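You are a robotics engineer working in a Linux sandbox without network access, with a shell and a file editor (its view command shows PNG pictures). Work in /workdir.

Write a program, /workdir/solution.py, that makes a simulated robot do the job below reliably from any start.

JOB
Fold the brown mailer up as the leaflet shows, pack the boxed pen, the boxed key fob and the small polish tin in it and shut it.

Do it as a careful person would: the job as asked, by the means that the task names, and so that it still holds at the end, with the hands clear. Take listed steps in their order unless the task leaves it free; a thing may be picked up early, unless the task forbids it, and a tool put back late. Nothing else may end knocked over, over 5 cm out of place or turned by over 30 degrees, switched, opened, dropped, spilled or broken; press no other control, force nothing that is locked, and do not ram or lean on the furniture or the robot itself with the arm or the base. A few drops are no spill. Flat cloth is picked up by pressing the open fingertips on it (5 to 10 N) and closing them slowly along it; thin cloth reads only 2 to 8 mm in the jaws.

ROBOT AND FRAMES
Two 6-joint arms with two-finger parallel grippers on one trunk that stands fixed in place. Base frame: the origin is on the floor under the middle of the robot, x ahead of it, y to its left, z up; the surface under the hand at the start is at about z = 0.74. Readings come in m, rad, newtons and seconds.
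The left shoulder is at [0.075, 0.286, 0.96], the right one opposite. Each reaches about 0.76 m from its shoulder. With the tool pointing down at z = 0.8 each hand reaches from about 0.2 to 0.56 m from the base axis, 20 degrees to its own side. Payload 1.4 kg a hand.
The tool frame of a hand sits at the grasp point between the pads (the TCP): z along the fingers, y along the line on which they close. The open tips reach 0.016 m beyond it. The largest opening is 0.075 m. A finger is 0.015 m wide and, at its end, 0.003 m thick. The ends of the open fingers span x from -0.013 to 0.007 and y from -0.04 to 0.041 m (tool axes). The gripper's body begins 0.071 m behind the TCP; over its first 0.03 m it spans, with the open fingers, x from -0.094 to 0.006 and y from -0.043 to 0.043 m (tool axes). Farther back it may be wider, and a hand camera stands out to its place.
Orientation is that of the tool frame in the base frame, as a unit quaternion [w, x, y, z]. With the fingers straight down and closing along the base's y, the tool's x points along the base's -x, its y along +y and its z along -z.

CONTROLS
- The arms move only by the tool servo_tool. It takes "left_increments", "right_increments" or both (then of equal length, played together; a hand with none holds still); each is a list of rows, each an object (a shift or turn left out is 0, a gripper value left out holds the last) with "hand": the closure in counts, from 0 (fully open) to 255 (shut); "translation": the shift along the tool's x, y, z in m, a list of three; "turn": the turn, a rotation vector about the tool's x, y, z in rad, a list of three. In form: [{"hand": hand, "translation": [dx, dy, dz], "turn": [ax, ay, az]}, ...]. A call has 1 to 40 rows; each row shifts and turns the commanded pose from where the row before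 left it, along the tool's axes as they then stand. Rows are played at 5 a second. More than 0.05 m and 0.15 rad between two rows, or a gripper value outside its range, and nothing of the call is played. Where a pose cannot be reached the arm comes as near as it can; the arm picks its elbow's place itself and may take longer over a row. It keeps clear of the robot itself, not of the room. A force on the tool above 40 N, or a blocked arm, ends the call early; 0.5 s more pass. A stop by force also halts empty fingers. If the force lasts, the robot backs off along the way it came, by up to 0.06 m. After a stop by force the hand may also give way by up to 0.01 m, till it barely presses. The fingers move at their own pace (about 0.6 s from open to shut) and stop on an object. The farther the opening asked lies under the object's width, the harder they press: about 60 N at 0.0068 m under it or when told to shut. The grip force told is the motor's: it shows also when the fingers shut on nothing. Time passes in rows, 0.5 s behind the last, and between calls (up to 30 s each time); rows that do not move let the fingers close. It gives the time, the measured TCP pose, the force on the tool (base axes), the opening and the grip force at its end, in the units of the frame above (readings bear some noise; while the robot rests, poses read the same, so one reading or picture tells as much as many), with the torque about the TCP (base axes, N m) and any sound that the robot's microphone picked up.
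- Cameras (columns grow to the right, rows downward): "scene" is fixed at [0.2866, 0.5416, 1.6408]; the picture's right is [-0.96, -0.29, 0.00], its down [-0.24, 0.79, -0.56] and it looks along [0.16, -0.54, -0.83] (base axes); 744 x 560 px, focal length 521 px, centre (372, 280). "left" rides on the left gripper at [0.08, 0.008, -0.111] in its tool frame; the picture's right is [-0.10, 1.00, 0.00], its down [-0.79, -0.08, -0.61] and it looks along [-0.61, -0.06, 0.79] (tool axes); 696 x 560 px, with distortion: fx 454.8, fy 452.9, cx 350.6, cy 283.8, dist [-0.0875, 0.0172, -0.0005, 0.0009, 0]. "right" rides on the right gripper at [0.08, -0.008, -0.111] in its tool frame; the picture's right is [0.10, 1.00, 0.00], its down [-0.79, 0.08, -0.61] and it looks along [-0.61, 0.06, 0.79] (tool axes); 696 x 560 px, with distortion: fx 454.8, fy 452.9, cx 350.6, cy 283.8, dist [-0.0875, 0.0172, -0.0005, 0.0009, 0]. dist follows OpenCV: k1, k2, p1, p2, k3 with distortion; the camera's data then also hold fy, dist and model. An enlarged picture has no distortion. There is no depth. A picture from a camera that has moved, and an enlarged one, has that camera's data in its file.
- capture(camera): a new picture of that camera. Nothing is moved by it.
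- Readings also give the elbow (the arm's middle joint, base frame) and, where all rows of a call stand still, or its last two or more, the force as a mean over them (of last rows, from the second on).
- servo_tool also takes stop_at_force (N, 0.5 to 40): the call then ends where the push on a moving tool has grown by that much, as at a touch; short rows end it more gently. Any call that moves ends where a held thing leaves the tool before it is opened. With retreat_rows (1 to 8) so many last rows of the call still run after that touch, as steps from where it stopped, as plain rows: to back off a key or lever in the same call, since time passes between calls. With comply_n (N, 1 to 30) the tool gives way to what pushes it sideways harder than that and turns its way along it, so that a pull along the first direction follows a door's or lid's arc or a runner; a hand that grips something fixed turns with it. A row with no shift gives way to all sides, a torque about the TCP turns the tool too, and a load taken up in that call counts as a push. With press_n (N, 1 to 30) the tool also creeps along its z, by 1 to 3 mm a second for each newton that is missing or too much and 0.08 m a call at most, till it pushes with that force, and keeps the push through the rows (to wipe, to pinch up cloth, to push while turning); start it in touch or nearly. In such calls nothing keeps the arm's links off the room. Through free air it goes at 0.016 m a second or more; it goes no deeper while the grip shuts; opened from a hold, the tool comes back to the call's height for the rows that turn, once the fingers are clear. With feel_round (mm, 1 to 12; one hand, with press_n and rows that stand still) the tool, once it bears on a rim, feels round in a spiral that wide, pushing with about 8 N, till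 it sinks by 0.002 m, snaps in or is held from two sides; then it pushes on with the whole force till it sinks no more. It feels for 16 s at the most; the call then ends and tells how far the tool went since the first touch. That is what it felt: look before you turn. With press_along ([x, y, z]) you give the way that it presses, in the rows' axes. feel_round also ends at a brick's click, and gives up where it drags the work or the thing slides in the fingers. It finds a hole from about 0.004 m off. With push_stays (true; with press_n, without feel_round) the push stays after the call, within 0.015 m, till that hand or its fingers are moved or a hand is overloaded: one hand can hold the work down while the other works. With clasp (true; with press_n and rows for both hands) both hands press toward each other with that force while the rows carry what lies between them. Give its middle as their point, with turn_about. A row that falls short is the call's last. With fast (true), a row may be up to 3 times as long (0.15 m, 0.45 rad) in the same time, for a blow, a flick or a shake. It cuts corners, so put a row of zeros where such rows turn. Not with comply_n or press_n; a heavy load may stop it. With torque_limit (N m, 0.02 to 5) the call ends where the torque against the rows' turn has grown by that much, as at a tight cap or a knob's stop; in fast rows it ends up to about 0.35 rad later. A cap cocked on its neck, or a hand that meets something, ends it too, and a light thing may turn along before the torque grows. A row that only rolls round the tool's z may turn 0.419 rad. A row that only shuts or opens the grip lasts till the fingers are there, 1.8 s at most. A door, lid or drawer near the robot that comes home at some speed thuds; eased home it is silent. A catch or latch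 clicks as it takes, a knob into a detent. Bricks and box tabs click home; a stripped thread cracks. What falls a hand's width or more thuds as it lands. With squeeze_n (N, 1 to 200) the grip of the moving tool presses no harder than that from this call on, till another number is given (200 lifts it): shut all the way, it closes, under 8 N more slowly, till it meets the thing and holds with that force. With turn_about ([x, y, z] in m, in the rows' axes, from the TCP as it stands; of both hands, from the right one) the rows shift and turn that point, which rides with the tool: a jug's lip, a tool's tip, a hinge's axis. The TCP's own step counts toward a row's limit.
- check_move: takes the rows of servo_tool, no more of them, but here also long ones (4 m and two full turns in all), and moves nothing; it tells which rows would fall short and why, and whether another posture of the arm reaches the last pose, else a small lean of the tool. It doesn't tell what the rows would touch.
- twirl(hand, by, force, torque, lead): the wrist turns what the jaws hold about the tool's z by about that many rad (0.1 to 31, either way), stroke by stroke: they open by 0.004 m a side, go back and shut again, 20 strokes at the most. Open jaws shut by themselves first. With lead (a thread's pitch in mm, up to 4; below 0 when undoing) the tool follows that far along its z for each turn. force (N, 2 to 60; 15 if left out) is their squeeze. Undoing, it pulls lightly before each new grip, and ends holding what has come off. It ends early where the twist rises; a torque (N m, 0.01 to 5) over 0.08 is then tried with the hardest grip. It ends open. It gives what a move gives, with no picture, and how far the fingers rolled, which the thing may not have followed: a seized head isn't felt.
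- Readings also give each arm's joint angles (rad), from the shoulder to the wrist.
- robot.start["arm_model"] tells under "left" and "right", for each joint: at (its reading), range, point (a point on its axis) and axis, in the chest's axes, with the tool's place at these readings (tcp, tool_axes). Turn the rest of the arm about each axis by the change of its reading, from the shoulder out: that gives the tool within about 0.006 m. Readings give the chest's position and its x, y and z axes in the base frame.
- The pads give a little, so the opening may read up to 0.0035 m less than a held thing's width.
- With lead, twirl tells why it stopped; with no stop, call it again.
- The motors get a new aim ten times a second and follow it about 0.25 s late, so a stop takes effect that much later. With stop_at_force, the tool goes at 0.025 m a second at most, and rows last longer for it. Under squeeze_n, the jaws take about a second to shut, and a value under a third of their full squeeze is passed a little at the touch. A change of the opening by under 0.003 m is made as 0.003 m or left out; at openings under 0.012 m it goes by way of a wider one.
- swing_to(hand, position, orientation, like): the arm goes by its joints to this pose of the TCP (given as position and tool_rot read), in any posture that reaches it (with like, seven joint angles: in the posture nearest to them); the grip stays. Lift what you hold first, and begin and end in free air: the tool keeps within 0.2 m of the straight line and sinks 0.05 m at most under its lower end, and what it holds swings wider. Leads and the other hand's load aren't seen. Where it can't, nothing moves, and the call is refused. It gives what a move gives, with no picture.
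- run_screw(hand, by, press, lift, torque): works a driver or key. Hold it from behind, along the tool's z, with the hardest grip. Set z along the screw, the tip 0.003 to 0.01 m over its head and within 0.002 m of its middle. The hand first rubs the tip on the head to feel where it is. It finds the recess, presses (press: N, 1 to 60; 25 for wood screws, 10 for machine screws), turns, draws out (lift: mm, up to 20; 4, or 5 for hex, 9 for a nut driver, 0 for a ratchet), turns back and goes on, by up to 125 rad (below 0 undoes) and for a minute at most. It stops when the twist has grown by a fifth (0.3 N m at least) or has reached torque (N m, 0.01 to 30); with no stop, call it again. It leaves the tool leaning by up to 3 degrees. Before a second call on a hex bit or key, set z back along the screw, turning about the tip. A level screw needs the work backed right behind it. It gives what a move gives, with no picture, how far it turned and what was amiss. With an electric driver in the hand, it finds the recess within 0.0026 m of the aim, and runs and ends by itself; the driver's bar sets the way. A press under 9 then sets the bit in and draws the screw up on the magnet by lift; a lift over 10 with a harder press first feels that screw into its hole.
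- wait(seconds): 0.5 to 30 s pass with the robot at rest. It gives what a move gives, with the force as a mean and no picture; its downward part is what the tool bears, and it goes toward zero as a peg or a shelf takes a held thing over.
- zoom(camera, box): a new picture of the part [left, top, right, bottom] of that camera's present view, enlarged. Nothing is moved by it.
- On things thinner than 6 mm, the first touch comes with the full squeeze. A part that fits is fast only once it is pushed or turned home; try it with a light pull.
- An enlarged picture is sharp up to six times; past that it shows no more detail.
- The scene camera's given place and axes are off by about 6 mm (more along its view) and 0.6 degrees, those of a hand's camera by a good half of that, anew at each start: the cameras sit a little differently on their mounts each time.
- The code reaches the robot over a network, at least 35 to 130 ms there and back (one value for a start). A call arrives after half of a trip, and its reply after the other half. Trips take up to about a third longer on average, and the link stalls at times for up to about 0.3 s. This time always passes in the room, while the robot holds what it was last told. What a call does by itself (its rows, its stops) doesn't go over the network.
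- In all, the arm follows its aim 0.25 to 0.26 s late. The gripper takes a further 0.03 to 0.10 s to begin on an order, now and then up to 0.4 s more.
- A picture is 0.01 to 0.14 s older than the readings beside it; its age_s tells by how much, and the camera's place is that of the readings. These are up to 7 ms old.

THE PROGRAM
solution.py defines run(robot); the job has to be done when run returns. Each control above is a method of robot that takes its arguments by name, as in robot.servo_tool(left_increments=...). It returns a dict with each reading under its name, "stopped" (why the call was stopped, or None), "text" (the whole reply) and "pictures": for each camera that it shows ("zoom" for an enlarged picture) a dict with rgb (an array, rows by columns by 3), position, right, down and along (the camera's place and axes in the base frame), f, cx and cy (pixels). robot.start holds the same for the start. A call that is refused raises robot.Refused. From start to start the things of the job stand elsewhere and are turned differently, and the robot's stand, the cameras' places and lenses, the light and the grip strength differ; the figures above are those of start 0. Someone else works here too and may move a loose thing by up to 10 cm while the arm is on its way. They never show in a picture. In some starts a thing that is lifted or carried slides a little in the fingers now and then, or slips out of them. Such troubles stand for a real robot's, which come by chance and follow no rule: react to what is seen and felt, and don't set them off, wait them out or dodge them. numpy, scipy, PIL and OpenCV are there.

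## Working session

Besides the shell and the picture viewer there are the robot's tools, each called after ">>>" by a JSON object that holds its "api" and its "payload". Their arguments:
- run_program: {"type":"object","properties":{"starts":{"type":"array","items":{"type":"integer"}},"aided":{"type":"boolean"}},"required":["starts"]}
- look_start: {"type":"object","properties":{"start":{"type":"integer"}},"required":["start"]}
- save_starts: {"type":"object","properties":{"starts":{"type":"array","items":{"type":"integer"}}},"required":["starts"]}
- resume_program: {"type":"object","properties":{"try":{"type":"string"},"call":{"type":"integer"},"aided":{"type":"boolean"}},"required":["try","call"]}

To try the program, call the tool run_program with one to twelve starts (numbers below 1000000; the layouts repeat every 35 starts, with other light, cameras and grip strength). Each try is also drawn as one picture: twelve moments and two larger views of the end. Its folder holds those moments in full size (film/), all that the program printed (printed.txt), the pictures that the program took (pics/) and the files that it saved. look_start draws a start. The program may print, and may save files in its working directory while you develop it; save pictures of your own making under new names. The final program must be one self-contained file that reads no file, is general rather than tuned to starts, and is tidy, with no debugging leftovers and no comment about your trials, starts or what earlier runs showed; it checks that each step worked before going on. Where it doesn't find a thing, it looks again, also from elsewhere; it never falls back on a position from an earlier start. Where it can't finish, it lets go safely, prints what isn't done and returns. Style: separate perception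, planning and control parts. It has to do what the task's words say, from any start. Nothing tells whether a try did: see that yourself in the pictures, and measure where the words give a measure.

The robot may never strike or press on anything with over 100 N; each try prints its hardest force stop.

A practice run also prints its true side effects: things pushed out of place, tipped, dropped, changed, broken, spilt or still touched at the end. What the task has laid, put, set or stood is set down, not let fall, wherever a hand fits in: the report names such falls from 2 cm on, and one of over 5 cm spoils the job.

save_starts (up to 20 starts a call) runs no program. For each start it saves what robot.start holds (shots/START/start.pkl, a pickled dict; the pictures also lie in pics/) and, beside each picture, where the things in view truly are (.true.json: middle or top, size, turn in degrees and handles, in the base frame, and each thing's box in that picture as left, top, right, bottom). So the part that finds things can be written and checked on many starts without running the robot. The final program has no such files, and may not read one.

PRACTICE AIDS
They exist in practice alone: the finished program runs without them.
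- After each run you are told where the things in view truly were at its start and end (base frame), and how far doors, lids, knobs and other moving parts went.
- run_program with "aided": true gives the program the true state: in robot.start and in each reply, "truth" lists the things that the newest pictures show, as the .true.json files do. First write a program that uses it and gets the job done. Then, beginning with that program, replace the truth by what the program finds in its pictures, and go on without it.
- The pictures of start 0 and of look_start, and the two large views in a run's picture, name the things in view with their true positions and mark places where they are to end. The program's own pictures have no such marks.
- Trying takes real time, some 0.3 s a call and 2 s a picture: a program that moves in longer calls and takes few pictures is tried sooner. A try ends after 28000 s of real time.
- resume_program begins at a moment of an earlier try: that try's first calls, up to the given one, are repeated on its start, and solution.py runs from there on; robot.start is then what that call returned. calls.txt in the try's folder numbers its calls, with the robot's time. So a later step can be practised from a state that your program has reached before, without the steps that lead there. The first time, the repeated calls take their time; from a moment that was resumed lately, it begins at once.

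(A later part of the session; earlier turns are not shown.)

```bash
cd /workdir; sed -n 1,480p src/moves.py
```

```text
from plan import *
# ======================================================================================================================
# Planning: moves on the mailer. Each holds many candidates side by side until one is picked.
# ======================================================================================================================

KEPT_SHARE, ELASTIC = 0.6, 12
STIFFNESS = 1.0
HOLDING = 15
LOCKING = 10, 16, 22, 28
GAP_TO_HOOK = 0.008
NO_PLAN = -np.inf,


def tip_against(turn, point, direction, half_thickness=0.0025):
    """Pose of the shut gripper whose tip, coming along the direction, just touches the plane through the point."""
    corners = np.array([(x, y * half_thickness, 0) for x in (0.0055, -0.005) for y in (1, -1)])
    lead = (turned(np.swapaxes(turn, -1, -2), direction) @ corners.T).max(-1, keepdims=True)
    return pose(turn, point - direction * lead) @ shift(-Z * TIP)


def aimed_for(chain, tools, force, contact=Z * TIP):
    """Where the soft arm has to be sent so that it pushes with the force."""
    joints = chain.solve(tools)[0]
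    return chain.tool(joints + chain.effort(joints, force, contact) * (1 / GAINS + FLEX))


def crease_torque(name):
    """Torque at which a crease gives way."""
    outline = PANELS[name].outline
    on_crease = np.abs((outline - PANELS[name].hinge[:2]) @ PANELS[name].outward[:2]) < 1e-4
    return STIFFNESS * np.ptp(outline[on_crease] @ PANELS[name].axis[:2])


class Move:
    """Candidates for a move of one hand; the attributes named in varied hold a row for each."""
    varied, refinements = (), ()
    liking = 0

    def pick(self, which):
        move = copy(self)
        for name in self.varied:
            setattr(move, name, getattr(self, name)[which])
        return move

    def stations(self):
        raise NotImplementedError

    def swept(self):
        """Spheres of the picked candidate's arm all along the move."""
        return np.array([station.spheres(self.hand, ...) for station in self.stations()])


class Press(Move):
    """The shut fingertips press on a level panel while the world goes through the given states."""
    varied = ('turn', 'spot', 'liking')
    width = 0

    def __init__(self, hand, worlds, spots, likings=0):
        turns = orientations(62.5, 12.5)
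        which, where = grid(range(len(turns)), range(len(spots)))
        self.hand, self.worlds = hand, worlds
        self.turn, self.spot = turns[which], np.c_[spots, np.full(len(spots), CARD)][where]
        self.liking = -0.15 * self.turn[:, 2, 2] + np.broadcast_to(likings, len(spots))[where]

    def at(self, place, height=0.0):
        return tip_against(self.turn, apply(place, self.spot) + Z * height, -Z)

    def clear(self, place):
        return self.at(place, 0.009) @ shift(-Z * 0.04)

    def strain(self, move):
        """How near the mailer is to spinning or tipping under this hold during the other hand's move."""
        place, worst = self.worlds[0].place, 0
        for point, force in move.loads():
            point, force = apply(inv(place), point), turned(inv(place), force)
            moment = np.cross(point - self.spot, force)
            bearing = self.spot[..., :2] + moment[..., 1::-1] * [1, -1] / (HOLDING - force[2])
            beyond = np.abs(bearing) - np.stack(np.broadcast_arrays(0.045, np.maximum(np.abs(self.spot[..., 1]), 0.08)), -1)
            worst = np.maximum(worst, np.abs(moment[..., 2]) + 10 * np.maximum(beyond, 0).max(-1))
        return worst

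    def stations(self):
        touch = [name for name, frame in self.worlds[0].frames().items() if frame[2, 2] > 0.995] + ['table']
        aimed = aimed_for(self.worlds[0].chains[self.hand], self.at(self.worlds[-1].place), -Z * HOLDING)
        return ([Station(aimed, 0, self.worlds[0].emptied(), ['table'], 0.5)]
                + [Station(self.at(world.place), 0, world, touch) for world in self.worlds[::-1]]
                + [Station(self.clear(world.place), 0, world) for world in (self.worlds[0], self.worlds[-1])])


class Clamp(Move):
    """The fingers take the finished side wall on their side while the world goes through the given states."""
    varied = ('turn', 'spot', 'liking')
    width, squeeze = 0.036, 25

    def __init__(self, hand, worlds):
        pitch, x, z = grid(np.arange(0, 76, 7.5), np.arange(-0.04, 0.001, 0.01), (0.048, 0.056))
        self.hand, self.worlds = hand, worlds
        self.touch = carried(f'{hand} outer wall') + [f'{hand} front ear', f'{hand} back ear']
        self.turn = rot(Y, -pitch * DEG) @ axes(-Z, -X)
        self.spot = np.c_[x, np.full(len(x), 0.1 * SIGN[hand]), z]
        self.liking = -10 * (z - 0.048)

    def at(self, place, height=0.0):
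        return place @ pose(self.turn, self.spot + Z * height) @ shift(-Z * TIP)

    def clear(self, place):
        return self.at(place, 0.02) @ shift(-Z * 0.045)

    def strain(self, move):
        return 0

    def stations(self):
        first, last = self.worlds[0], self.worlds[-1]
        return ([Station(self.at(world.place), 0.012, world, self.touch, 0.08) for world in self.worlds[::-1]]
                + [Station(self.at(world.place), self.width, world, self.touch, 0.08) for world in (first, last)]
                + [Station(self.clear(world.place), self.width, world) for world in (first, last)])


class FrontClamp(Clamp):
    """The fingers take the front wall and hold it upright."""
    width, squeeze = 0.05, 45

    def __init__(self, hand, worlds):
        lean, facing, y = grid(np.arange(-60, 61, 7.5), (1, -1), (0.035, 0.05, 0.065))
        self.hand, self.worlds, self.touch = hand, worlds, ['front wall']
        self.turn = rot(X, lean * DEG) @ rot(Y, -2 * DEG) @ axes(-Z, facing[:, None] * Y)
        self.spot = np.c_[np.full(len(y), -0.063), y * SIGN[hand], np.full(len(y), 0.046)]
        self.liking = -0.003 * np.abs(lean) - 3 * np.abs(y - 0.05)


class Sweep(Move):
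    """A fingertip turns a panel about its crease by way of a spot on that panel or on one that it carries."""
    on_table, stiffer, softest = False, 1.0, 0.5

    def __init__(self, hand, world, name, carrier, end):
        self.hand, self.world, self.name, self.carrier = hand, world, name, carrier
        self.start, self.end = world.folds[name], end
        self.way, self.axis = np.sign(end - self.start), world.crease(name)[1]
        self.between = [each for each in carried(name)[1:] if carrier in carried(each)]
        self.stop = 90 if 'outer wall' in name else np.inf

    def bent(self, angle):
        """The share of its full torque with which the crease resists."""
        return np.clip((angle - self.start) / (ELASTIC + 0.6 * self.start), -1, 1)

    def loaded(self, angle):
        """The world with the panel pushed to this angle. Past its stop, the creases farther out take the rest."""
        folds = {self.name: min(angle, self.stop)}
        for name in self.between:
            fold = self.world.folds[name] + self.bent(angle) * (5 + 4 * np.cos(min(angle, 90) * DEG))
            folds[name] = fold + (90 - fold) * max(angle - self.stop, 0) / 180
        return self.world.but(folds=folds)

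    def relaxed(self, angle, share=1):
        """The world as the creases spring back from that push."""
        folds = self.loaded(angle).folds
        for name in [self.name] + self.between:
            rest = max(self.world.folds[name], KEPT_SHARE * (folds[name] - ELASTIC))
            folds[name] += share * (rest - folds[name])
        return self.world.but(folds=folds)

    def turn_in(self, world):
        swing = sum(world.folds[name] - self.world.folds[name] for name in [self.name] + self.between
                    if PANELS[name].axis @ PANELS[self.name].axis > 0.9)
        return rot(self.follow, swing * DEG) @ self.turn

    def angles(self):
        return np.linspace(self.start, self.end, int(abs(self.end - self.start) / 22) + 2)

    def worlds(self):
        return [self.loaded(angle) for angle in self.angles()] + [self.relaxed(self.end)]

    def loads(self):
        return [(apply(self.loaded(a).frames()[self.carrier], self.spot), self.push(a)) for a in self.angles()]

    def lever(self, angle):
        """From the crease that is being bent to the spot."""
        world = self.loaded(angle)
        point, axis = world.crease(self.name if angle <= self.stop else self.between[0])
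        arm = apply(world.frames()[self.carrier], self.spot) - point
        return arm - axis * (arm @ axis)[..., None]

    def ahead(self, angle):
        return unit(np.cross(self.axis, self.lever(angle)))

    def resistance(self, angle):
        return self.bent(angle) * crease_torque(self.name) / np.linalg.norm(self.lever(angle))

    def push(self, angle):
        """Force that it takes to keep the panel at this angle."""
        return self.ahead(angle) * self.resistance(angle) * self.stiffer

    def exits(self):
        return self.world, self.relaxed(self.end)

    def station(self, world):
        return Station(self.at(world), self.width, world, self.touch, self.reach)

    def stations(self):
        return ([self.station(self.loaded(angle)) for angle in self.angles()]
                + [Station(self.clear(world), self.width, world) for world in self.exits()])


class Hook(Sweep):
    """The pad of an open finger takes a panel by its edge: by friction while it lies flat, else from behind."""
    varied = ('turn', 'follow', 'side', 'spot', 'liking')
    preload = 4

    def __init__(self, hand, world, name, carrier, end, spots, outward, width=OPEN):
        super().__init__(hand, world, name, carrier, end)
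        self.outward, self.width = unit(np.r_[outward, 0]), width
        frame = world.frames()[carrier]
        raised = apply(frame, np.r_[spots[0], 0])[2] - TABLE
        self.on_table = raised < GAP_TO_HOOK
        self.depth = np.clip(raised - (0.001 if self.on_table else 0.0035), 0, 0.013)
        self.touch, self.reach = carried(name) + ['table'], 0.018 + self.depth
        along = turned(frame, np.cross(Z, self.outward))
        level = unit(np.cross(along, Z))
        tilt, lean, skew, follow, facing, where = grid(*self.choices(raised), (1, -1), range(len(spots)))
        square = axes(-Z, facing[:, None] * along)
        self.turn = rot(Z, skew * DEG) @ rot(along, tilt * DEG) @ rot(level, lean * DEG) @ square
        self.side, self.follow = np.sign(square[:, :, 1] @ level), np.outer(follow, self.axis)
        self.spot = np.c_[spots, np.zeros(len(spots))][where]
        self.liking = -0.003 * np.abs(lean) - 0.008 * np.abs(skew) - 0.002 * np.abs(tilt - 12)
        if self.on_table:
            rise, lead = self.turn[:, 2, 0], self.turn[:, :, 0] @ turned(frame, self.outward)
            self.liking += 0.4 * follow - np.abs(rise) * np.where(np.sign(rise) * lead > 0.07, 1.5, 8)
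        self.liking += world.whim(len(tilt))

    def choices(self, raised):
        """Tilts under the edge, leans along it, skews, and shares of the panel's turn that the hand may follow."""
        if raised < GAP_TO_HOOK:
            return (10, 14), np.arange(-15, 16, 5), (-10, -5, 0, 5, 10), (0.6, 0.9)
        if self.start < 22:
            return (10, 20, 30), np.arange(-30, 31, 10), (-5, 0, 5), (0.15, 0.3, 0.5)
        return np.arange(-15, 61, 15), np.arange(-60, 61, 15), (-20, 0, 20), (0, 0.25, 0.5)

    def at(self, world, off=0.0):
        frame, turn = world.frames()[self.carrier], self.turn_in(world)
        normal, along = frame[:3, 2], turned(frame, np.cross(Z, self.outward))
        finger = turn[..., 2] - along * (turn[..., 2] @ along)[..., None]
        finger = unit(finger - normal * np.maximum(finger @ normal, 0)[..., None])
        side = np.asarray(self.side)[..., None]
        point = apply(frame, self.spot) + finger * self.depth + np.maximum(turn[..., 1] * side, [-1, -1, 0]) * off
        lowest = TABLE + 0.005 * np.abs(turn[..., 2, 0])
        grounded = self.on_table and world.folds[self.name] == self.start
        point[..., 2] = lowest if grounded else np.maximum(point[..., 2], lowest)
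        return pose(turn, point) @ shift(-Z * TIP - Y * side * self.width / 2)

    def clear(self, world):
        return self.at(world, 0.016) @ shift(-Z * (0.02 + self.depth))

    def inward(self, angle):
        return -turned(self.loaded(angle).frames()[self.carrier], self.outward)

    def push(self, angle):
        """Force on the panel: what turns it, and a push towards the crease that keeps the pad on the edge."""
        world = self.loaded(angle)
        slant = -self.turn_in(world)[:, 2] @ world.frames()[self.carrier][:3, 2]
        needed = 1 if self.on_table else np.clip(1.5 * slant - 0.8, 0, 1)
        return super().push(angle) + self.inward(angle) * self.preload * needed


class Push(Sweep):
    """The shut fingertips push on a panel's face."""
    varied = ('turn', 'follow', 'spot', 'liking')
    refinements = 0.15, 0.1, 0.06
    width, reach, softest = 0, 0.04, 0.2

    def __init__(self, hand, world, name, carrier, end, spots):
        super().__init__(hand, world, name, carrier, end)
        turns, self.touch = orientations(90, 18, 10), [carrier]
        which, follow, where = grid(range(len(turns)), (0, 0.3, 0.6, 0.9), range(len(spots)))
        self.follow, self.liking = np.outer(follow, self.axis), world.whim(len(which)) - 0.1 * follow - 0.1 * where
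        self.turn = rot(self.follow, (self.start - end) / 2 * DEG) @ turns[which]
        self.spot = np.c_[spots, np.full(len(spots), CARD * (self.way < 0))][where]

    def scattered(self, spread, copies=16):
        """The candidates, each along with others like it."""
        move = self.pick(np.repeat(np.arange(len(self.turn)), copies))
        first, last = np.random.default_rng(0).normal(0, spread, (2, len(move.turn), 3))
        first[::copies] = last[::copies] = 0
        move.turn = rot(first) @ move.turn
        move.follow = move.follow + (last - first) / max(abs(self.end - self.start) * DEG, 1)
        return move

    def at(self, world, off=0.0):
        frame = world.frames()[self.carrier]
        direction = self.way * frame[:3, 2]
        return tip_against(self.turn_in(world), apply(frame, self.spot) - direction * off, direction)

    def clear(self, world):
        return self.at(world, 0.016) @ shift(-Z * 0.03)

    def station(self, world):
        """The finger's flank may meet the panel's edge, but must not reach far through its plane."""
        frame = world.frames()[self.carrier] @ shift(Z * (0.012 if self.way > 0 else -0.029))
        return super().station(world.but(things={'beyond': Slab(frame, PANELS[self.carrier].sides, 0.02)}))


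class Ear(Push):
    """Pushes an ear in. Late in the push its wall gives way outwards."""

    def __init__(self, hand, world, name, end):
        self.wall = PANELS[name].parent
        spots = np.array([(0.09, 0.139), (0.096, 0.139)]) * [1 if 'back' in name else -1, SIGN[hand]]
        super().__init__(hand, world, name, name, end, spots)

    def loaded(self, angle):
        upright = self.world.folds[self.wall]
        return self.world.but(folds={self.name: angle, self.wall: np.interp(angle, (100, self.end), (upright, min(upright, 68)))})


class Rock(Push):
    """Pressing on the raised lid rocks the blank on its back crease, so that its front comes off the table."""

    def __init__(self, hand, world):
        spots = [(x, y * SIGN[hand]) for x in (0.16, 0.18) for y in (0.02, 0.06)]
        super().__init__(hand, world, 'back wall', 'lid', world.folds['back wall'] - 17, spots)

    def loaded(self, angle):
        return rocked(self.world, self.start - angle)

    def relaxed(self, angle, share=1):
        return self.loaded(angle + share * (self.start - angle))

    def resistance(self, angle):
        return -0.3


class Recline(Push):
    """Bends the lid back, out of the way of the side walls."""

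    def __init__(self, hand, world, end):
        super().__init__(hand, world, 'lid', 'lid', end, [(0.22, y * SIGN[hand]) for y in (0, 0.04, 0.08)])

    def relaxed(self, angle, share=1):
        return self.loaded(angle * (1 - 0.8 * share))

    def resistance(self, angle):
        return -0.6


class Prop(Hook):
    """A finger goes under the front wall while the blank is rocked, and bears it when the floor is pressed down."""
    preload = 1

    def __init__(self, hand, rock):
        spots = [(-0.1315, y * SIGN[hand]) for y in (0.04, 0.075)]
        super().__init__(hand, rock.world.but(folds={'front wall': 27}), 'front wall', 'front wall', 42, spots, (-1, 0))
        self.depth, self.reach, self.lifted = 0.018, 0.036, rock.loaded(rock.end)
        self.liking = self.liking + 0.8 * self.turn[:, :, 2] @ self.world.place[:3, 0]

    def choices(self, raised):
        return np.arange(25, 51, 5), np.arange(-30, 31, 10), (-20, -10, 0, 10, 20), (0,)

    def bent(self, angle):
        return 1

    def relaxed(self, angle, share=1):
        return self.loaded(angle + share * (KEPT_SHARE * (angle - ELASTIC) - angle))

    def stations(self):
        return super().stations() + [Station(tools, self.width, self.lifted, self.touch, self.reach)
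                                     for tools in (self.at(self.world), self.clear(self.world))]


class Roll(Sweep):
    """One of the open fingers rolls an inner wall over and down, until the two stand on either side of the wall.

    The hand leans so far that its heel can then press on the wall's top."""
    varied = ('turn', 'spot', 'liking')
    width, follow, reach = OPEN, np.zeros(3), 0.075

    def __init__(self, hand, world):
        super().__init__(hand, world, f'{hand} outer wall', f'{hand} inner wall', 228)
        self.touch = carried(self.name) + [f'{hand} front ear', f'{hand} back ear']
        self.thrust = 0.2 * world.place[:3, 0] - Z
        pitch, skew, x = grid((42, 45, 48), (-6, 0, 6), (0.015, 0.025))
        self.turn = world.place[:3, :3] @ rot(Z, skew * DEG) @ rot(Y, -pitch * DEG) @ axes(-Z, -X)
        self.spot = np.c_[x, np.full(len(x), 0.228 * SIGN[hand]), 0 * x]
        self.liking = -0.01 * np.abs(pitch - 45) - 0.03 * np.abs(skew) + 5 * x

    def at(self, world, off=0.0):
        frame = world.frames()[self.carrier]
        direction = frame[:3, 2]
        corner = tip_against(self.turn, apply(frame, self.spot) - direction * off, direction, 0.0015)
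        return corner @ shift(Y * SIGN[self.hand] * (OPEN / 2 + 0.0015))

    def astride(self, height=0.006):
        """Where the fingers close on the double wall, with the heel so far above it."""
        heel = self.spot * X + [-0.06, 0.1 * SIGN[self.hand], HEIGHT + CARD + height]
        return pose(self.turn, apply(self.world.place, heel)) @ shift(-HEEL)

    def clear(self, world):
        return shift(turned(world.frames()[self.carrier], Y * SIGN[self.hand] * 0.035)) @ self.at(world, 0.018)

    def exits(self):
        return self.world,

    def finished(self):
        """The double wall draws both ears in, and their walls with them."""
        return self.loaded(270).but(folds=dict.fromkeys(['front wall', 'back wall'] + self.touch[3:], 88))

    def worlds(self):
        return [self.loaded(angle) for angle in self.angles()]

    def stations(self):
        done = self.finished()
        aimed = aimed_for(self.world.chains[self.hand], self.astride(0), self.thrust * LOCKING[-1], HEEL)
        return super().stations() + [Station(self.astride(), OPEN, done, self.touch, 0.11),
                                     Station(aimed, 0, done.emptied(), ['table'], 0.5),
                                     Station(shift(Z * 0.075) @ self.astride(), 0.05, done)]


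class Wing(Sweep):
    """One of the open fingers turns a lid wing in until the jaws can squeeze it flat on the lid."""
    varied = ('turn', 'side', 'spot', 'liking')
    width, follow, reach = OPEN, np.zeros(3), 0.06

    def __init__(self, hand, world):
        name = f'{hand} lid wing'
        super().__init__(hand, world, name, name, 128)
        self.touch = [name]
        pitch, skew, self.side = grid(np.arange(0, 56, 5), (-8, 0, 8), (1, -1))
        inward = axes(-Y * SIGN[hand], np.outer(self.side, -X * SIGN[hand]))
        self.turn = world.frames()['lid'][:3, :3] @ rot(X, skew * DEG) @ rot(Z, -pitch * SIGN[hand] * DEG) @ inward
        self.side = np.sign(self.turn[:, :, 1] @ world.frames()['lid'][:3, 2])
        self.spot = np.tile([0.192, 0.139 * SIGN[hand], 0], (len(pitch), 1))
        self.liking = -0.004 * pitch - 0.02 * np.abs(skew)

    def loaded(self, angle):
        sway = 13 * self.bent(angle) * np.cos(angle * DEG) * np.interp(angle, (self.end, 160), (1, 0))
        return self.world.but(folds={self.name: angle, 'lid': self.world.folds['lid'] + sway})

    def relaxed(self, angle, share=1):
        world = self.loaded(angle + share * (95 - angle))
        return world.but(folds={'lid': world.folds['lid'] * (1 - share) + self.world.folds['lid'] * share})

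    def at(self, world, off=0.0, width=OPEN):
        frame = world.frames()[self.carrier]
        corner = tip_against(self.turn, apply(frame, self.spot) - frame[:3, 2] * off, frame[:3, 2], 0.0015)
        return corner @ shift(-Y * np.asarray(self.side)[..., None] * (width / 2 + 0.0015))

    def clear(self, world):
        return self.at(world, 0.016) @ shift(-Z * 0.035)

    def squeezing(self):
        """Poses and openings with which the jaws close on wing and lid."""
        widths = np.linspace(OPEN, 0.012, 8)
        angles = np.linspace(self.end, 172, 8)
        return [self.at(self.loaded(angle), 0, width) for angle, width in zip(angles, widths)], widths

    def stations(self):
        flat = Station(self.squeezing()[0][-1], 0.012, self.loaded(172), [self.name, 'lid'], 0.09)
        return super().stations() + [flat]


class Flap(Sweep):
    """The fingers take the tuck flap by its faces and bend it while the lid leans back."""
    varied = ('grasp', 'spot', 'liking')
    width, reach = 0.04, 0.05

    def __init__(self, hand, world, end=120, recline=-60):
        super().__init__(hand, world, 'tuck flap', 'tuck flap', end)
        self.touch, self.recline = ['tuck flap'], recline - world.folds['lid']
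        skew, facing, y = grid(np.arange(-45, 46, 15), (1, -1), (-0.04, 0, 0.04))
        self.grasp = rot(Z, skew * DEG) @ axes(-X, facing[:, None] * Y)
        self.spot = np.c_[np.full(len(y), 0.28), y, np.full(len(y), CARD / 2)]
        self.liking = -0.002 * np.abs(skew) - 2 * np.abs(y)

    @property
    def turn(self):
        return self.at(self.world)[..., :3, :3]

    def loaded(self, angle):
        share = (angle - self.start) / (self.end - self.start)
        return self.world.but(folds={self.name: angle, 'lid': self.world.folds['lid'] + share * self.recline})

    def relaxed(self, angle, share=1):
```

```bash
cd /workdir; sed -n 480,860p src/moves.py
```

```text
    def relaxed(self, angle, share=1):
        world = super().relaxed(angle, share)
        bend = world.folds['lid'] - self.world.folds['lid']
        return world.but(folds={'lid': world.folds['lid'] - share * 0.55 * bend})

    def at(self, world, off=0.0):
        return world.frames()[self.carrier] @ pose(self.grasp, self.spot) @ shift(-Z * (TIP + off))

    def clear(self, world):
        return self.at(world, 0.055)

    def push(self, angle):
        return -3 * self.bent(angle) * self.loaded(angle).frames()['lid'][:3, 2]


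PITCHES = np.arange(-52.5, 53, 7.5)


def grasp_on_item(pitch):
    """Pose of the tool in the frame of the item that it holds across."""
    turn = rot(X, pitch * DEG) @ axes(-Z, Y)
    return pose(turn, np.multiply.outer(0.003 + 0.005 * np.abs(turn[..., 2, 0]), Z)) @ shift(-Z * TIP)


class Take(Move):
    """The fingers close across an item. One that is hard to reach is taken askew and turns as they close."""
    varied = ('pitch', 'tools', 'liking')

    def __init__(self, hand, world, name):
        self.hand, self.world, self.name, across = hand, world, name, ITEMS[name][0]
        self.width = min(across + 0.034, OPEN)
        yaws, skews = (np.arange(0, 360, 15), [0]) if name == 'tin' else ((0, 180), (-30, -15, 0, 15, 30))
        self.pitch, yaw, skew, tilt = grid(PITCHES, yaws, skews, (-14, -7, 0, 7, 14))
        raised = np.outer(np.abs(np.sin(tilt * DEG)) * (across / 2 + 0.006), Z)
        turn = rot(Z, (yaw + skew) * DEG) @ rot(Y, tilt * DEG)
        self.tools = world.things[name].frame @ pose(turn, raised) @ grasp_on_item(self.pitch)
        self.liking = -0.002 * np.abs(self.pitch) - 0.015 * np.abs(skew) - 0.03 * np.abs(tilt)

    def above(self, height=0.05):
        return shift(Z * height) @ self.tools @ shift(-Z * height / 3)

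    def stations(self):
        world = self.world.without(self.name)
        return [Station(self.tools, self.width, world, ['board', 'table', 'floor'], 0.03),
                Station(self.above(), self.width, self.world)]


def free_spots(world, name):
    """Where an item may be set down, as x, y, turn and liking: the pen at the back, the others side by side."""
    xs, ys, yaws = {'fob': (np.arange(-0.016, 0.031, 0.002), (-0.044, -0.036, -0.028, 0.028, 0.036, 0.044), (0, 180)),
                    'pen': (np.arange(0.024, 0.035, 0.002), (-0.006, 0, 0.006), (0, 180)),
                    'tin': (np.arange(-0.02, 0.029, 0.004), np.arange(-0.05, 0.051, 0.01), np.arange(0, 360, 30))}[name]
    x, y, yaw = grid(xs, ys, yaws)
    outlines = apply(world.place, outline_of_item(name) + np.c_[x, y, 0 * x + 0.01][:, None])
    room = np.min([world.things[other].distance(outlines).min(1) for other in world.packed() if other != name]
                  + [np.full(len(x), 0.01)], 0)
    liking = 25 * room + {'pen': 60 * x - 10 * np.abs(y), 'fob': 10 * np.abs(y), 'tin': 0}[name]
    return np.c_[x, y, yaw, liking][room > 0.002]


class Put(Move):
    """The hand sets the item that it holds down in the mailer."""
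    varied = ('pitch', 'put', 'liking')

    def __init__(self, hand, world, name, pitches, likings=0):
        self.hand, self.world, self.name, across = hand, world.without(name), name, ITEMS[name][0]
        spots, self.width = free_spots(world, name), across + 0.006
        tilts = (-20, -10, 0, 10, 20) if name == 'tin' else np.arange(-30, 31, 5)
        which, tilt, raised, where = grid(range(len(pitches)), tilts, (0.005, 0.013), range(len(spots)))
        x, y, yaw, liking = spots[where].T
        raised = np.maximum(raised, np.abs(np.sin(tilt * DEG)) * (across / 2 + 0.003) + 0.002)
        self.put = world.place @ pose(rot(Z, yaw * DEG) @ rot(Y, tilt * DEG), np.c_[x, y, CARD + raised])
        self.pitch = np.asarray(pitches)[which]
        self.liking = liking + np.broadcast_to(likings, len(pitches))[which] - 0.003 * np.abs(tilt) - 15 * raised

    def at(self, height=0.0):
        """The way in leans towards the front, clear of the lid."""
        return shift(height * (Z - 0.25 * self.world.place[:3, 0])) @ self.put @ grasp_on_item(self.pitch)

    def cargo(self):
        return apply(inv(grasp_on_item(self.pitch)), outline_of_item(self.name, 16))

    def stations(self):
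        return [Station(self.at(height), self.width, self.world, ['floor', 'table']) for height in (0, 0.03, 0.095)]


class Shut(Move):
    """The open fingers come down astride the fold between lid and tuck flap, and lead the flap into the box.

    The rear fingertip bears so near the lid's crease that it outweighs the flap's push, and the box stays put."""
    varied = ('lean', 'facing', 'first', 'upright', 'spot', 'liking')
    reach, rear, flap, tucked = 0.048, 0.0726, 115, 63

    def __init__(self, hand, world):
        self.hand, self.world = hand, world
        self.lean, self.facing, self.first, self.upright, y = grid(
            np.arange(-52.5, 53, 7.5), (1, -1), (0, 10, 20), (-10, -5, 0), (-0.02, 0, 0.02))
        self.spot = np.outer(y, Y)
        self.liking = -0.003 * np.abs(self.lean) - 0.002 * self.first - 0.03 * self.upright - 3 * np.abs(y)

    def state(self, lid, flap):
        return self.world.but(folds={'lid': lid, 'tuck flap': flap})

    def states(self):
        """Lid angle, flap angle, and how far the rear finger stands off the lid, all along the move."""
        lid, flap = self.world.folds['lid'], self.world.folds['tuck flap']
        over = max(lid + 4, 21)
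        return np.array([(lid, flap, 1), (lid + 0.3 * (over - lid), flap + 9, 1), (over, flap + 17, 1),
                         (over + 4, flap + 27, 0), (max(over + 6, 33), 100, 0), (max(over + 8, 41), self.flap, 0),
                         (54, self.flap, 0), (self.tucked, self.flap - 2, 0)])

    def holding(self, front, pitch, width):
        """Pose of the hand with its front fingertip at that point."""
        turn = rot(Y, -pitch * DEG)
        tips = pose(turn @ rot(X, self.lean * DEG) @ axes(-Z, np.multiply.outer(self.facing, Y)), front + self.spot)
        return self.world.place @ shift(turn[..., 0] * np.asarray(width)[..., None] / 2) @ tips @ shift(-Z * TIP)

    def at(self, lid, flap, apart):
        """Tool pose and opening with a fingertip on each side of the fold."""
        frames = panel_frames(self.state(lid, flap).folds)
        front = apply(frames['tuck flap'], PANELS['tuck flap'].hinge * X + X * self.reach)
        early = np.interp(lid + flap, (40, 90), (1, 0))
        pitch = np.maximum(early * self.first + (1 - early) * self.upright, lid - 51)
        closing, normal = turned(rot(Y, -pitch * DEG), X), frames['lid'][:3, 2]
        chord = (apply(frames['lid'], X * 0.2) - front) @ normal / (closing @ normal)
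        width = np.minimum(chord + apart * (OPEN - chord), OPEN)
        return self.holding(front, pitch, width), width

    def pressing(self, lid, rear, pitch=3):
        """Pose of the open hand whose rear fingertip bears on the lid so far behind the fold."""
        tip = apply(panel_frames(self.state(lid, 90).folds)['lid'], (PANELS['tuck flap'].hinge - rear) * X)
        return self.holding(tip - rot(Y, -pitch * DEG) @ X * OPEN, pitch, OPEN)

    def clear(self):
        behind = -self.world.frames()['tuck flap'][:3, 2] * 0.02
        return shift(behind + Z * 0.02) @ self.at(*self.states()[0])[0]

    def away(self):
        return shift(Z * 0.07) @ self.pressing(90, 0.04) @ shift(-Z * 0.04)

    def stations(self):
        touch = ['lid', 'tuck flap', 'front wall']
        leading = [(*self.at(*state), self.state(*state[:2])) for state in self.states()]
        return ([Station(tools, np.mean(width), world, touch, 0.06) for tools, width, world in leading]
                + [Station(self.pressing(lid, rear), OPEN, self.state(lid, 92), touch, 0.06)
                   for lid, rear in ((80, self.rear), (90, 0.04))]
                + [Station(self.clear(), OPEN, self.world), Station(self.away(), OPEN, self.state(90, 90))])


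def ranked(move, others=None):
    """The possible candidates, best first, with their merits."""
    merits = rate(move.hand, move.stations(), others)
    for spread in move.refinements:
        move = move.pick(np.argsort(-merits - move.liking)[:30]).scattered(spread)
        merits = rate(move.hand, move.stations(), others)
    order = np.argsort(-merits - move.liking)
    order = order[merits[order] > GOOD_ENOUGH]
    return move.pick(order), merits[order]


def best(move, others=None):
    """The best candidate of the move, after its score."""
    move, merits = ranked(move, others)
    return (merits[0] + move.liking[0], move.pick(0)) if len(merits) else NO_PLAN


def best_pair(move, holder, tries=14):
    """The best candidates of a move and of the other hand's hold that keep clear of each other, after their score."""
    move, merits = ranked(move)
    if not len(merits):
        return NO_PLAN
    holder, hold_merits = ranked(holder)
    plan = NO_PLAN
    if len(hold_merits):
        some = np.unique(np.geomspace(1, len(hold_merits), 500).astype(int) - 1)
        holder, hold_merits = holder.pick(some), hold_merits[some]
        held = np.array([station.spheres(holder.hand, ...) for station in holder.stations()[:2]])
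        for k in np.unique(np.geomspace(1, len(merits), tries).astype(int) - 1):
            one = move.pick(k)
            if merits[k] + one.liking + holder.liking.max() <= plan[0]:
                break
            both = np.minimum(np.minimum(hold_merits, merits[k]), merit(apart(held, one.swept()).min(0)))
            scores = np.where(both > GOOD_ENOUGH, both + holder.liking + one.liking - holder.strain(one), -np.inf)
            if scores.max() > plan[0]:
                plan = scores.max(), one, holder.pick(scores.argmax())
    return plan


class Gaze(Move):
    """The hand's camera looks from free air at a point, which shows so many rad above the picture's middle."""
    varied = ('tools', 'liking')

    def __init__(self, hand, world, point, mount, distances, steepest, above):
        turns = orientations(steepest, 15)
        which, distance = grid(range(len(turns)), distances)
        cameras = pose(turns[which] @ rot(X, -above), point - turns[which][:, :, 2] * distance[:, None])
        self.hand, self.world, self.tools, self.liking = hand, world, cameras @ inv(mount), np.zeros(len(which))

    def stations(self):
        return [Station(tools, OPEN, self.world) for tools in (self.tools, self.tools @ shift(Z * 0.03))]


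# ======================================================================================================================
# Planning: the next moves towards each goal. A plan is its score followed by its moves.
# ======================================================================================================================

PARKED = {'left': pose(rot(Z, 0.9) @ rot(Y, -0.3) @ axes(-Z, -X), [0.29, 0.58, 0.97]),
          'right': pose(rot(Z, -0.2) @ rot(Y, -0.3) @ axes(-Z, -X), [0.36, -0.4, 0.97])}
FLOOR_SPOTS = [(x, y) for x in (-0.03, -0.01, 0.01, 0.03) for y in (-0.08, -0.03, 0.03, 0.08)]


def top(plans):
    return max(plans, key=lambda plan: plan[0])


def first_of(plans):
    """The first plan that is good, else the best."""
    found = NO_PLAN
    for plan in plans:
        found = top([found, plan])
        if found[0] > 0.3:
            break
    return found


def lies_flat(side, world):
    return edge_height(world, f'{side} inner wall', (0, 0.249 * SIGN[side])) < 0.005


def side_spots(side, world):
    spots = [(x, y * SIGN[side]) for x in (-0.04, -0.02, 0, 0.02, 0.04) for y in (0.125, 0.145, 0.165)]
    return spots if lies_flat(side, world) else []


def pressed(move, spots=()):
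    """Plan for the move while the other hand presses on the floor or on one of the further spots."""
    return best_pair(move, Press(OTHER[move.hand], move.worlds(), FLOOR_SPOTS + list(spots)))


def clamped(move):
    return best_pair(move, Clamp(OTHER[move.hand], move.worlds()))


def edge_height(world, carrier, spot):
    return apply(panel_frames(world.folds)[carrier], np.r_[spot, 0])[2]


def plan_back_wall(world, peak):
    spots = [(0.2372, 0.112), (0.2345, 0.1195)]
    hook = partial(Hook, 'left', world, 'back wall', 'left lid wing', spots=spots, outward=(0.94, 0.34))
    if edge_height(world, 'left lid wing', spots[0]) < GAP_TO_HOOK:
        return first_of(pressed(hook(end)) for end in (45, 30))
    return pressed(hook(90)) if world.folds['back wall'] < 22 else pressed(hook(peak, width=0.032), side_spots('right', world))


def plan_rocking(world):
    """One hand rocks the blank, the other props the front wall, and the first then presses the floor down."""
    plans = [NO_PLAN]
    for hand in HANDS:
        score, *rock = best(Rock(hand, world))
        if rock:
            prop = Prop(OTHER[hand], *rock)
            prop = prop.pick(rate(prop.hand, prop.stations()[:1], rock[0].swept()) > GOOD_ENOUGH)
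            other, *pair = best_pair(prop, Press(hand, prop.worlds(), [(x, y) for x, y in FLOOR_SPOTS if abs(x) < 0.02]))
            plans.append((min(score + 0.5, other), *rock, *pair))
    return top(plans)


def plan_front_wall(world, peak):
    spots = [(-0.1315, y) for y in (-0.075, -0.04, 0.04, 0.075)]
    hook = partial(Hook, world=world, name='front wall', carrier='front wall', spots=spots, outward=(-1, 0))
    if world.folds['front wall'] < 22:
        return top(pressed(hook(hand, end=90)) for hand in HANDS)
    return top(pressed(hook(hand, end=peak, width=0.032), side_spots(OTHER[hand], world)) for hand in HANDS)


def plan_ear(name, world, peak):
    side = name.split()[0]
    return pressed(Ear(side, world, name, peak), side_spots(OTHER[side], world))


def plan_reclining(world):
    return top(clamped(Recline(hand, world, -14)) for hand in HANDS if is_locked(OTHER[hand], world))


def plan_side_wall(side, world):
    carrier, spots = f'{side} inner wall', [(x, 0.249 * SIGN[side]) for x in (0, -0.03, 0.03)]
    hook = partial(Hook, side, world, f'{side} outer wall', carrier, spots=spots, outward=(0, SIGN[side]))
    if edge_height(world, carrier, spots[0]) < GAP_TO_HOOK:
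        return pressed(hook(30))
    return first_of(pressed(hook(end)) for end in (105, 76))


def is_locked(side, world):
    return sum(world.folds[name] for name in carried(f'{side} outer wall')) > 255


def plan_roll(side, world):
    if is_locked(OTHER[side], world):
        return clamped(Roll(side, world))
    roll = Roll(side, world.but(folds={'front wall': 88}))
    plan = best_pair(roll, FrontClamp(OTHER[side], [world] + roll.worlds()))
    return plan if plan[1:] or world.folds['front wall'] < 76 else pressed(Roll(side, world))


def plan_wing(side, world):
    return clamped(Wing(side, world))


def plan_flap(world):
    return top(clamped(Flap(hand, world)) for hand in HANDS)


def plan_packing(name, world):
    for hand in HANDS[::-1]:
        take, merits = ranked(Take(hand, world, name))
        pitches, first = np.unique(take.pitch, return_index=True)
        score, *put = best(Put(hand, world, name, pitches, (merits + take.liking)[first] - 1)) if len(first) else NO_PLAN
        if put:
            return score, take.pick(first[list(pitches).index(put[0].pitch)]), put[0]
    return NO_PLAN


def plan_shutting(world):
    return top(best(Shut(hand, world)) for hand in HANDS)


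def plan_drag(world, goal):
    """Holds with which the mailer slides to the goal: a clamp on a finished wall, or else a press of each hand."""
    worlds = [world.moved(place) for place in places_between(world.place, goal, 3)]
    if any(is_locked(side, world) for side in HANDS):
        return top(best(Clamp(side, worlds)) for side in HANDS if is_locked(side, world))
    scores, presses = [], []
    for hand in HANDS[::-1]:
        ys = (0.07, 0.14, 0.21) if lies_flat(hand, world) else (0.04, 0.08)
        spots = [(x, y * SIGN[hand]) for x in (-0.02, 0, 0.03) for y in ys]
        press = Press(hand, worlds, spots, [-abs(abs(y) - 0.14) - abs(x) for x, y in spots])
        press.liking -= 3 * np.abs(press.turn[:, 2, 1])
        score, *press = best(press, presses[0].swept() if presses else None)
        if not press:
            return NO_PLAN
        scores, presses = scores + [score], presses + press
    return min(scores), *presses


def plan_lookout(arm, world, points, steepest, eyes, shunned, others):
    """A pose near the present joints from which the hand sees the points, out of the way of the other cameras."""
    hand, mount, joints, middle = arm.hand, arm.mount, arm.joints, (points.min(0) + points.max(0)) / 2
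    gaze, merits = ranked(Gaze(hand, world, middle, mount, (0.35, 0.43), steepest, 0.26), others)
    if not len(merits):
        return PARKED[hand]
    cameras, spheres = gaze.tools @ mount, gaze.stations()[0].spheres(hand, ...)
    local = (points - cameras[:, None, :3, 3]) @ cameras[:, :3, :3]
    own = slice(2 * len(FINGER) + 12)
    seen = ~hidden(local, 0, apply(inv(mount), hand_spheres(np.eye(4), OPEN)[own]), RADII[own] + 0.004)
    seen &= np.all(np.abs(local[..., :2]) < local[..., 2:] * [0.72, 0.58], -1)
    covered = sum(hidden(points, eye, spheres[:, RADII > 0.008], RADII[RADII > 0.008] + 0.02).mean(1) for eye in eyes)
    alike = np.max(unit(cameras[:, :3, 3] - middle) @ unit(np.array(eyes + shunned) - middle).T, 1)
    far = np.linalg.norm((world.chains[hand].solve(gaze.tools)[0] - joints) * [1, 1, 1, 0.5, 0.5, 0.3], axis=1)
    return gaze.tools[np.argmax(merits + 2 * seen.mean(1) - 4 * covered - 5 * np.maximum(alike - 0.8, 0) - 0.2 * far)]


def plan_sightings(hand, world, mount, others, count=7):
    """Poses, with postures as unlike as may be, from which the hand sees the flat blank from close by."""
    gazes = [ranked(Gaze(hand, world, apply(world.place, [x, y * SIGN[hand], 0]), mount, (0.24, 0.3), 45, 0.12), others)
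             for x, y in ((0, 0.1), (0.12, 0.06), (0, -0.05))]
    tools = np.concatenate([gaze.tools[merits > 0.7] for gaze, merits in gazes])
    if len(tools) < count:
        raise Trouble(f'the {hand} hand cannot get over the mailer')
    joints = world.chains[hand].solve(tools)[0] * [1.5, 1.5, 1.5, 1, 1, 0.6]
    chosen = [np.linalg.norm(joints - joints.mean(0), axis=1).argmin()]
    while len(chosen) < count:
        chosen.append(np.linalg.norm(joints[:, None] - joints[chosen], axis=2).min(1).argmax())
    return tools[sorted(chosen, key=lambda k: joints[k, 5])]
```

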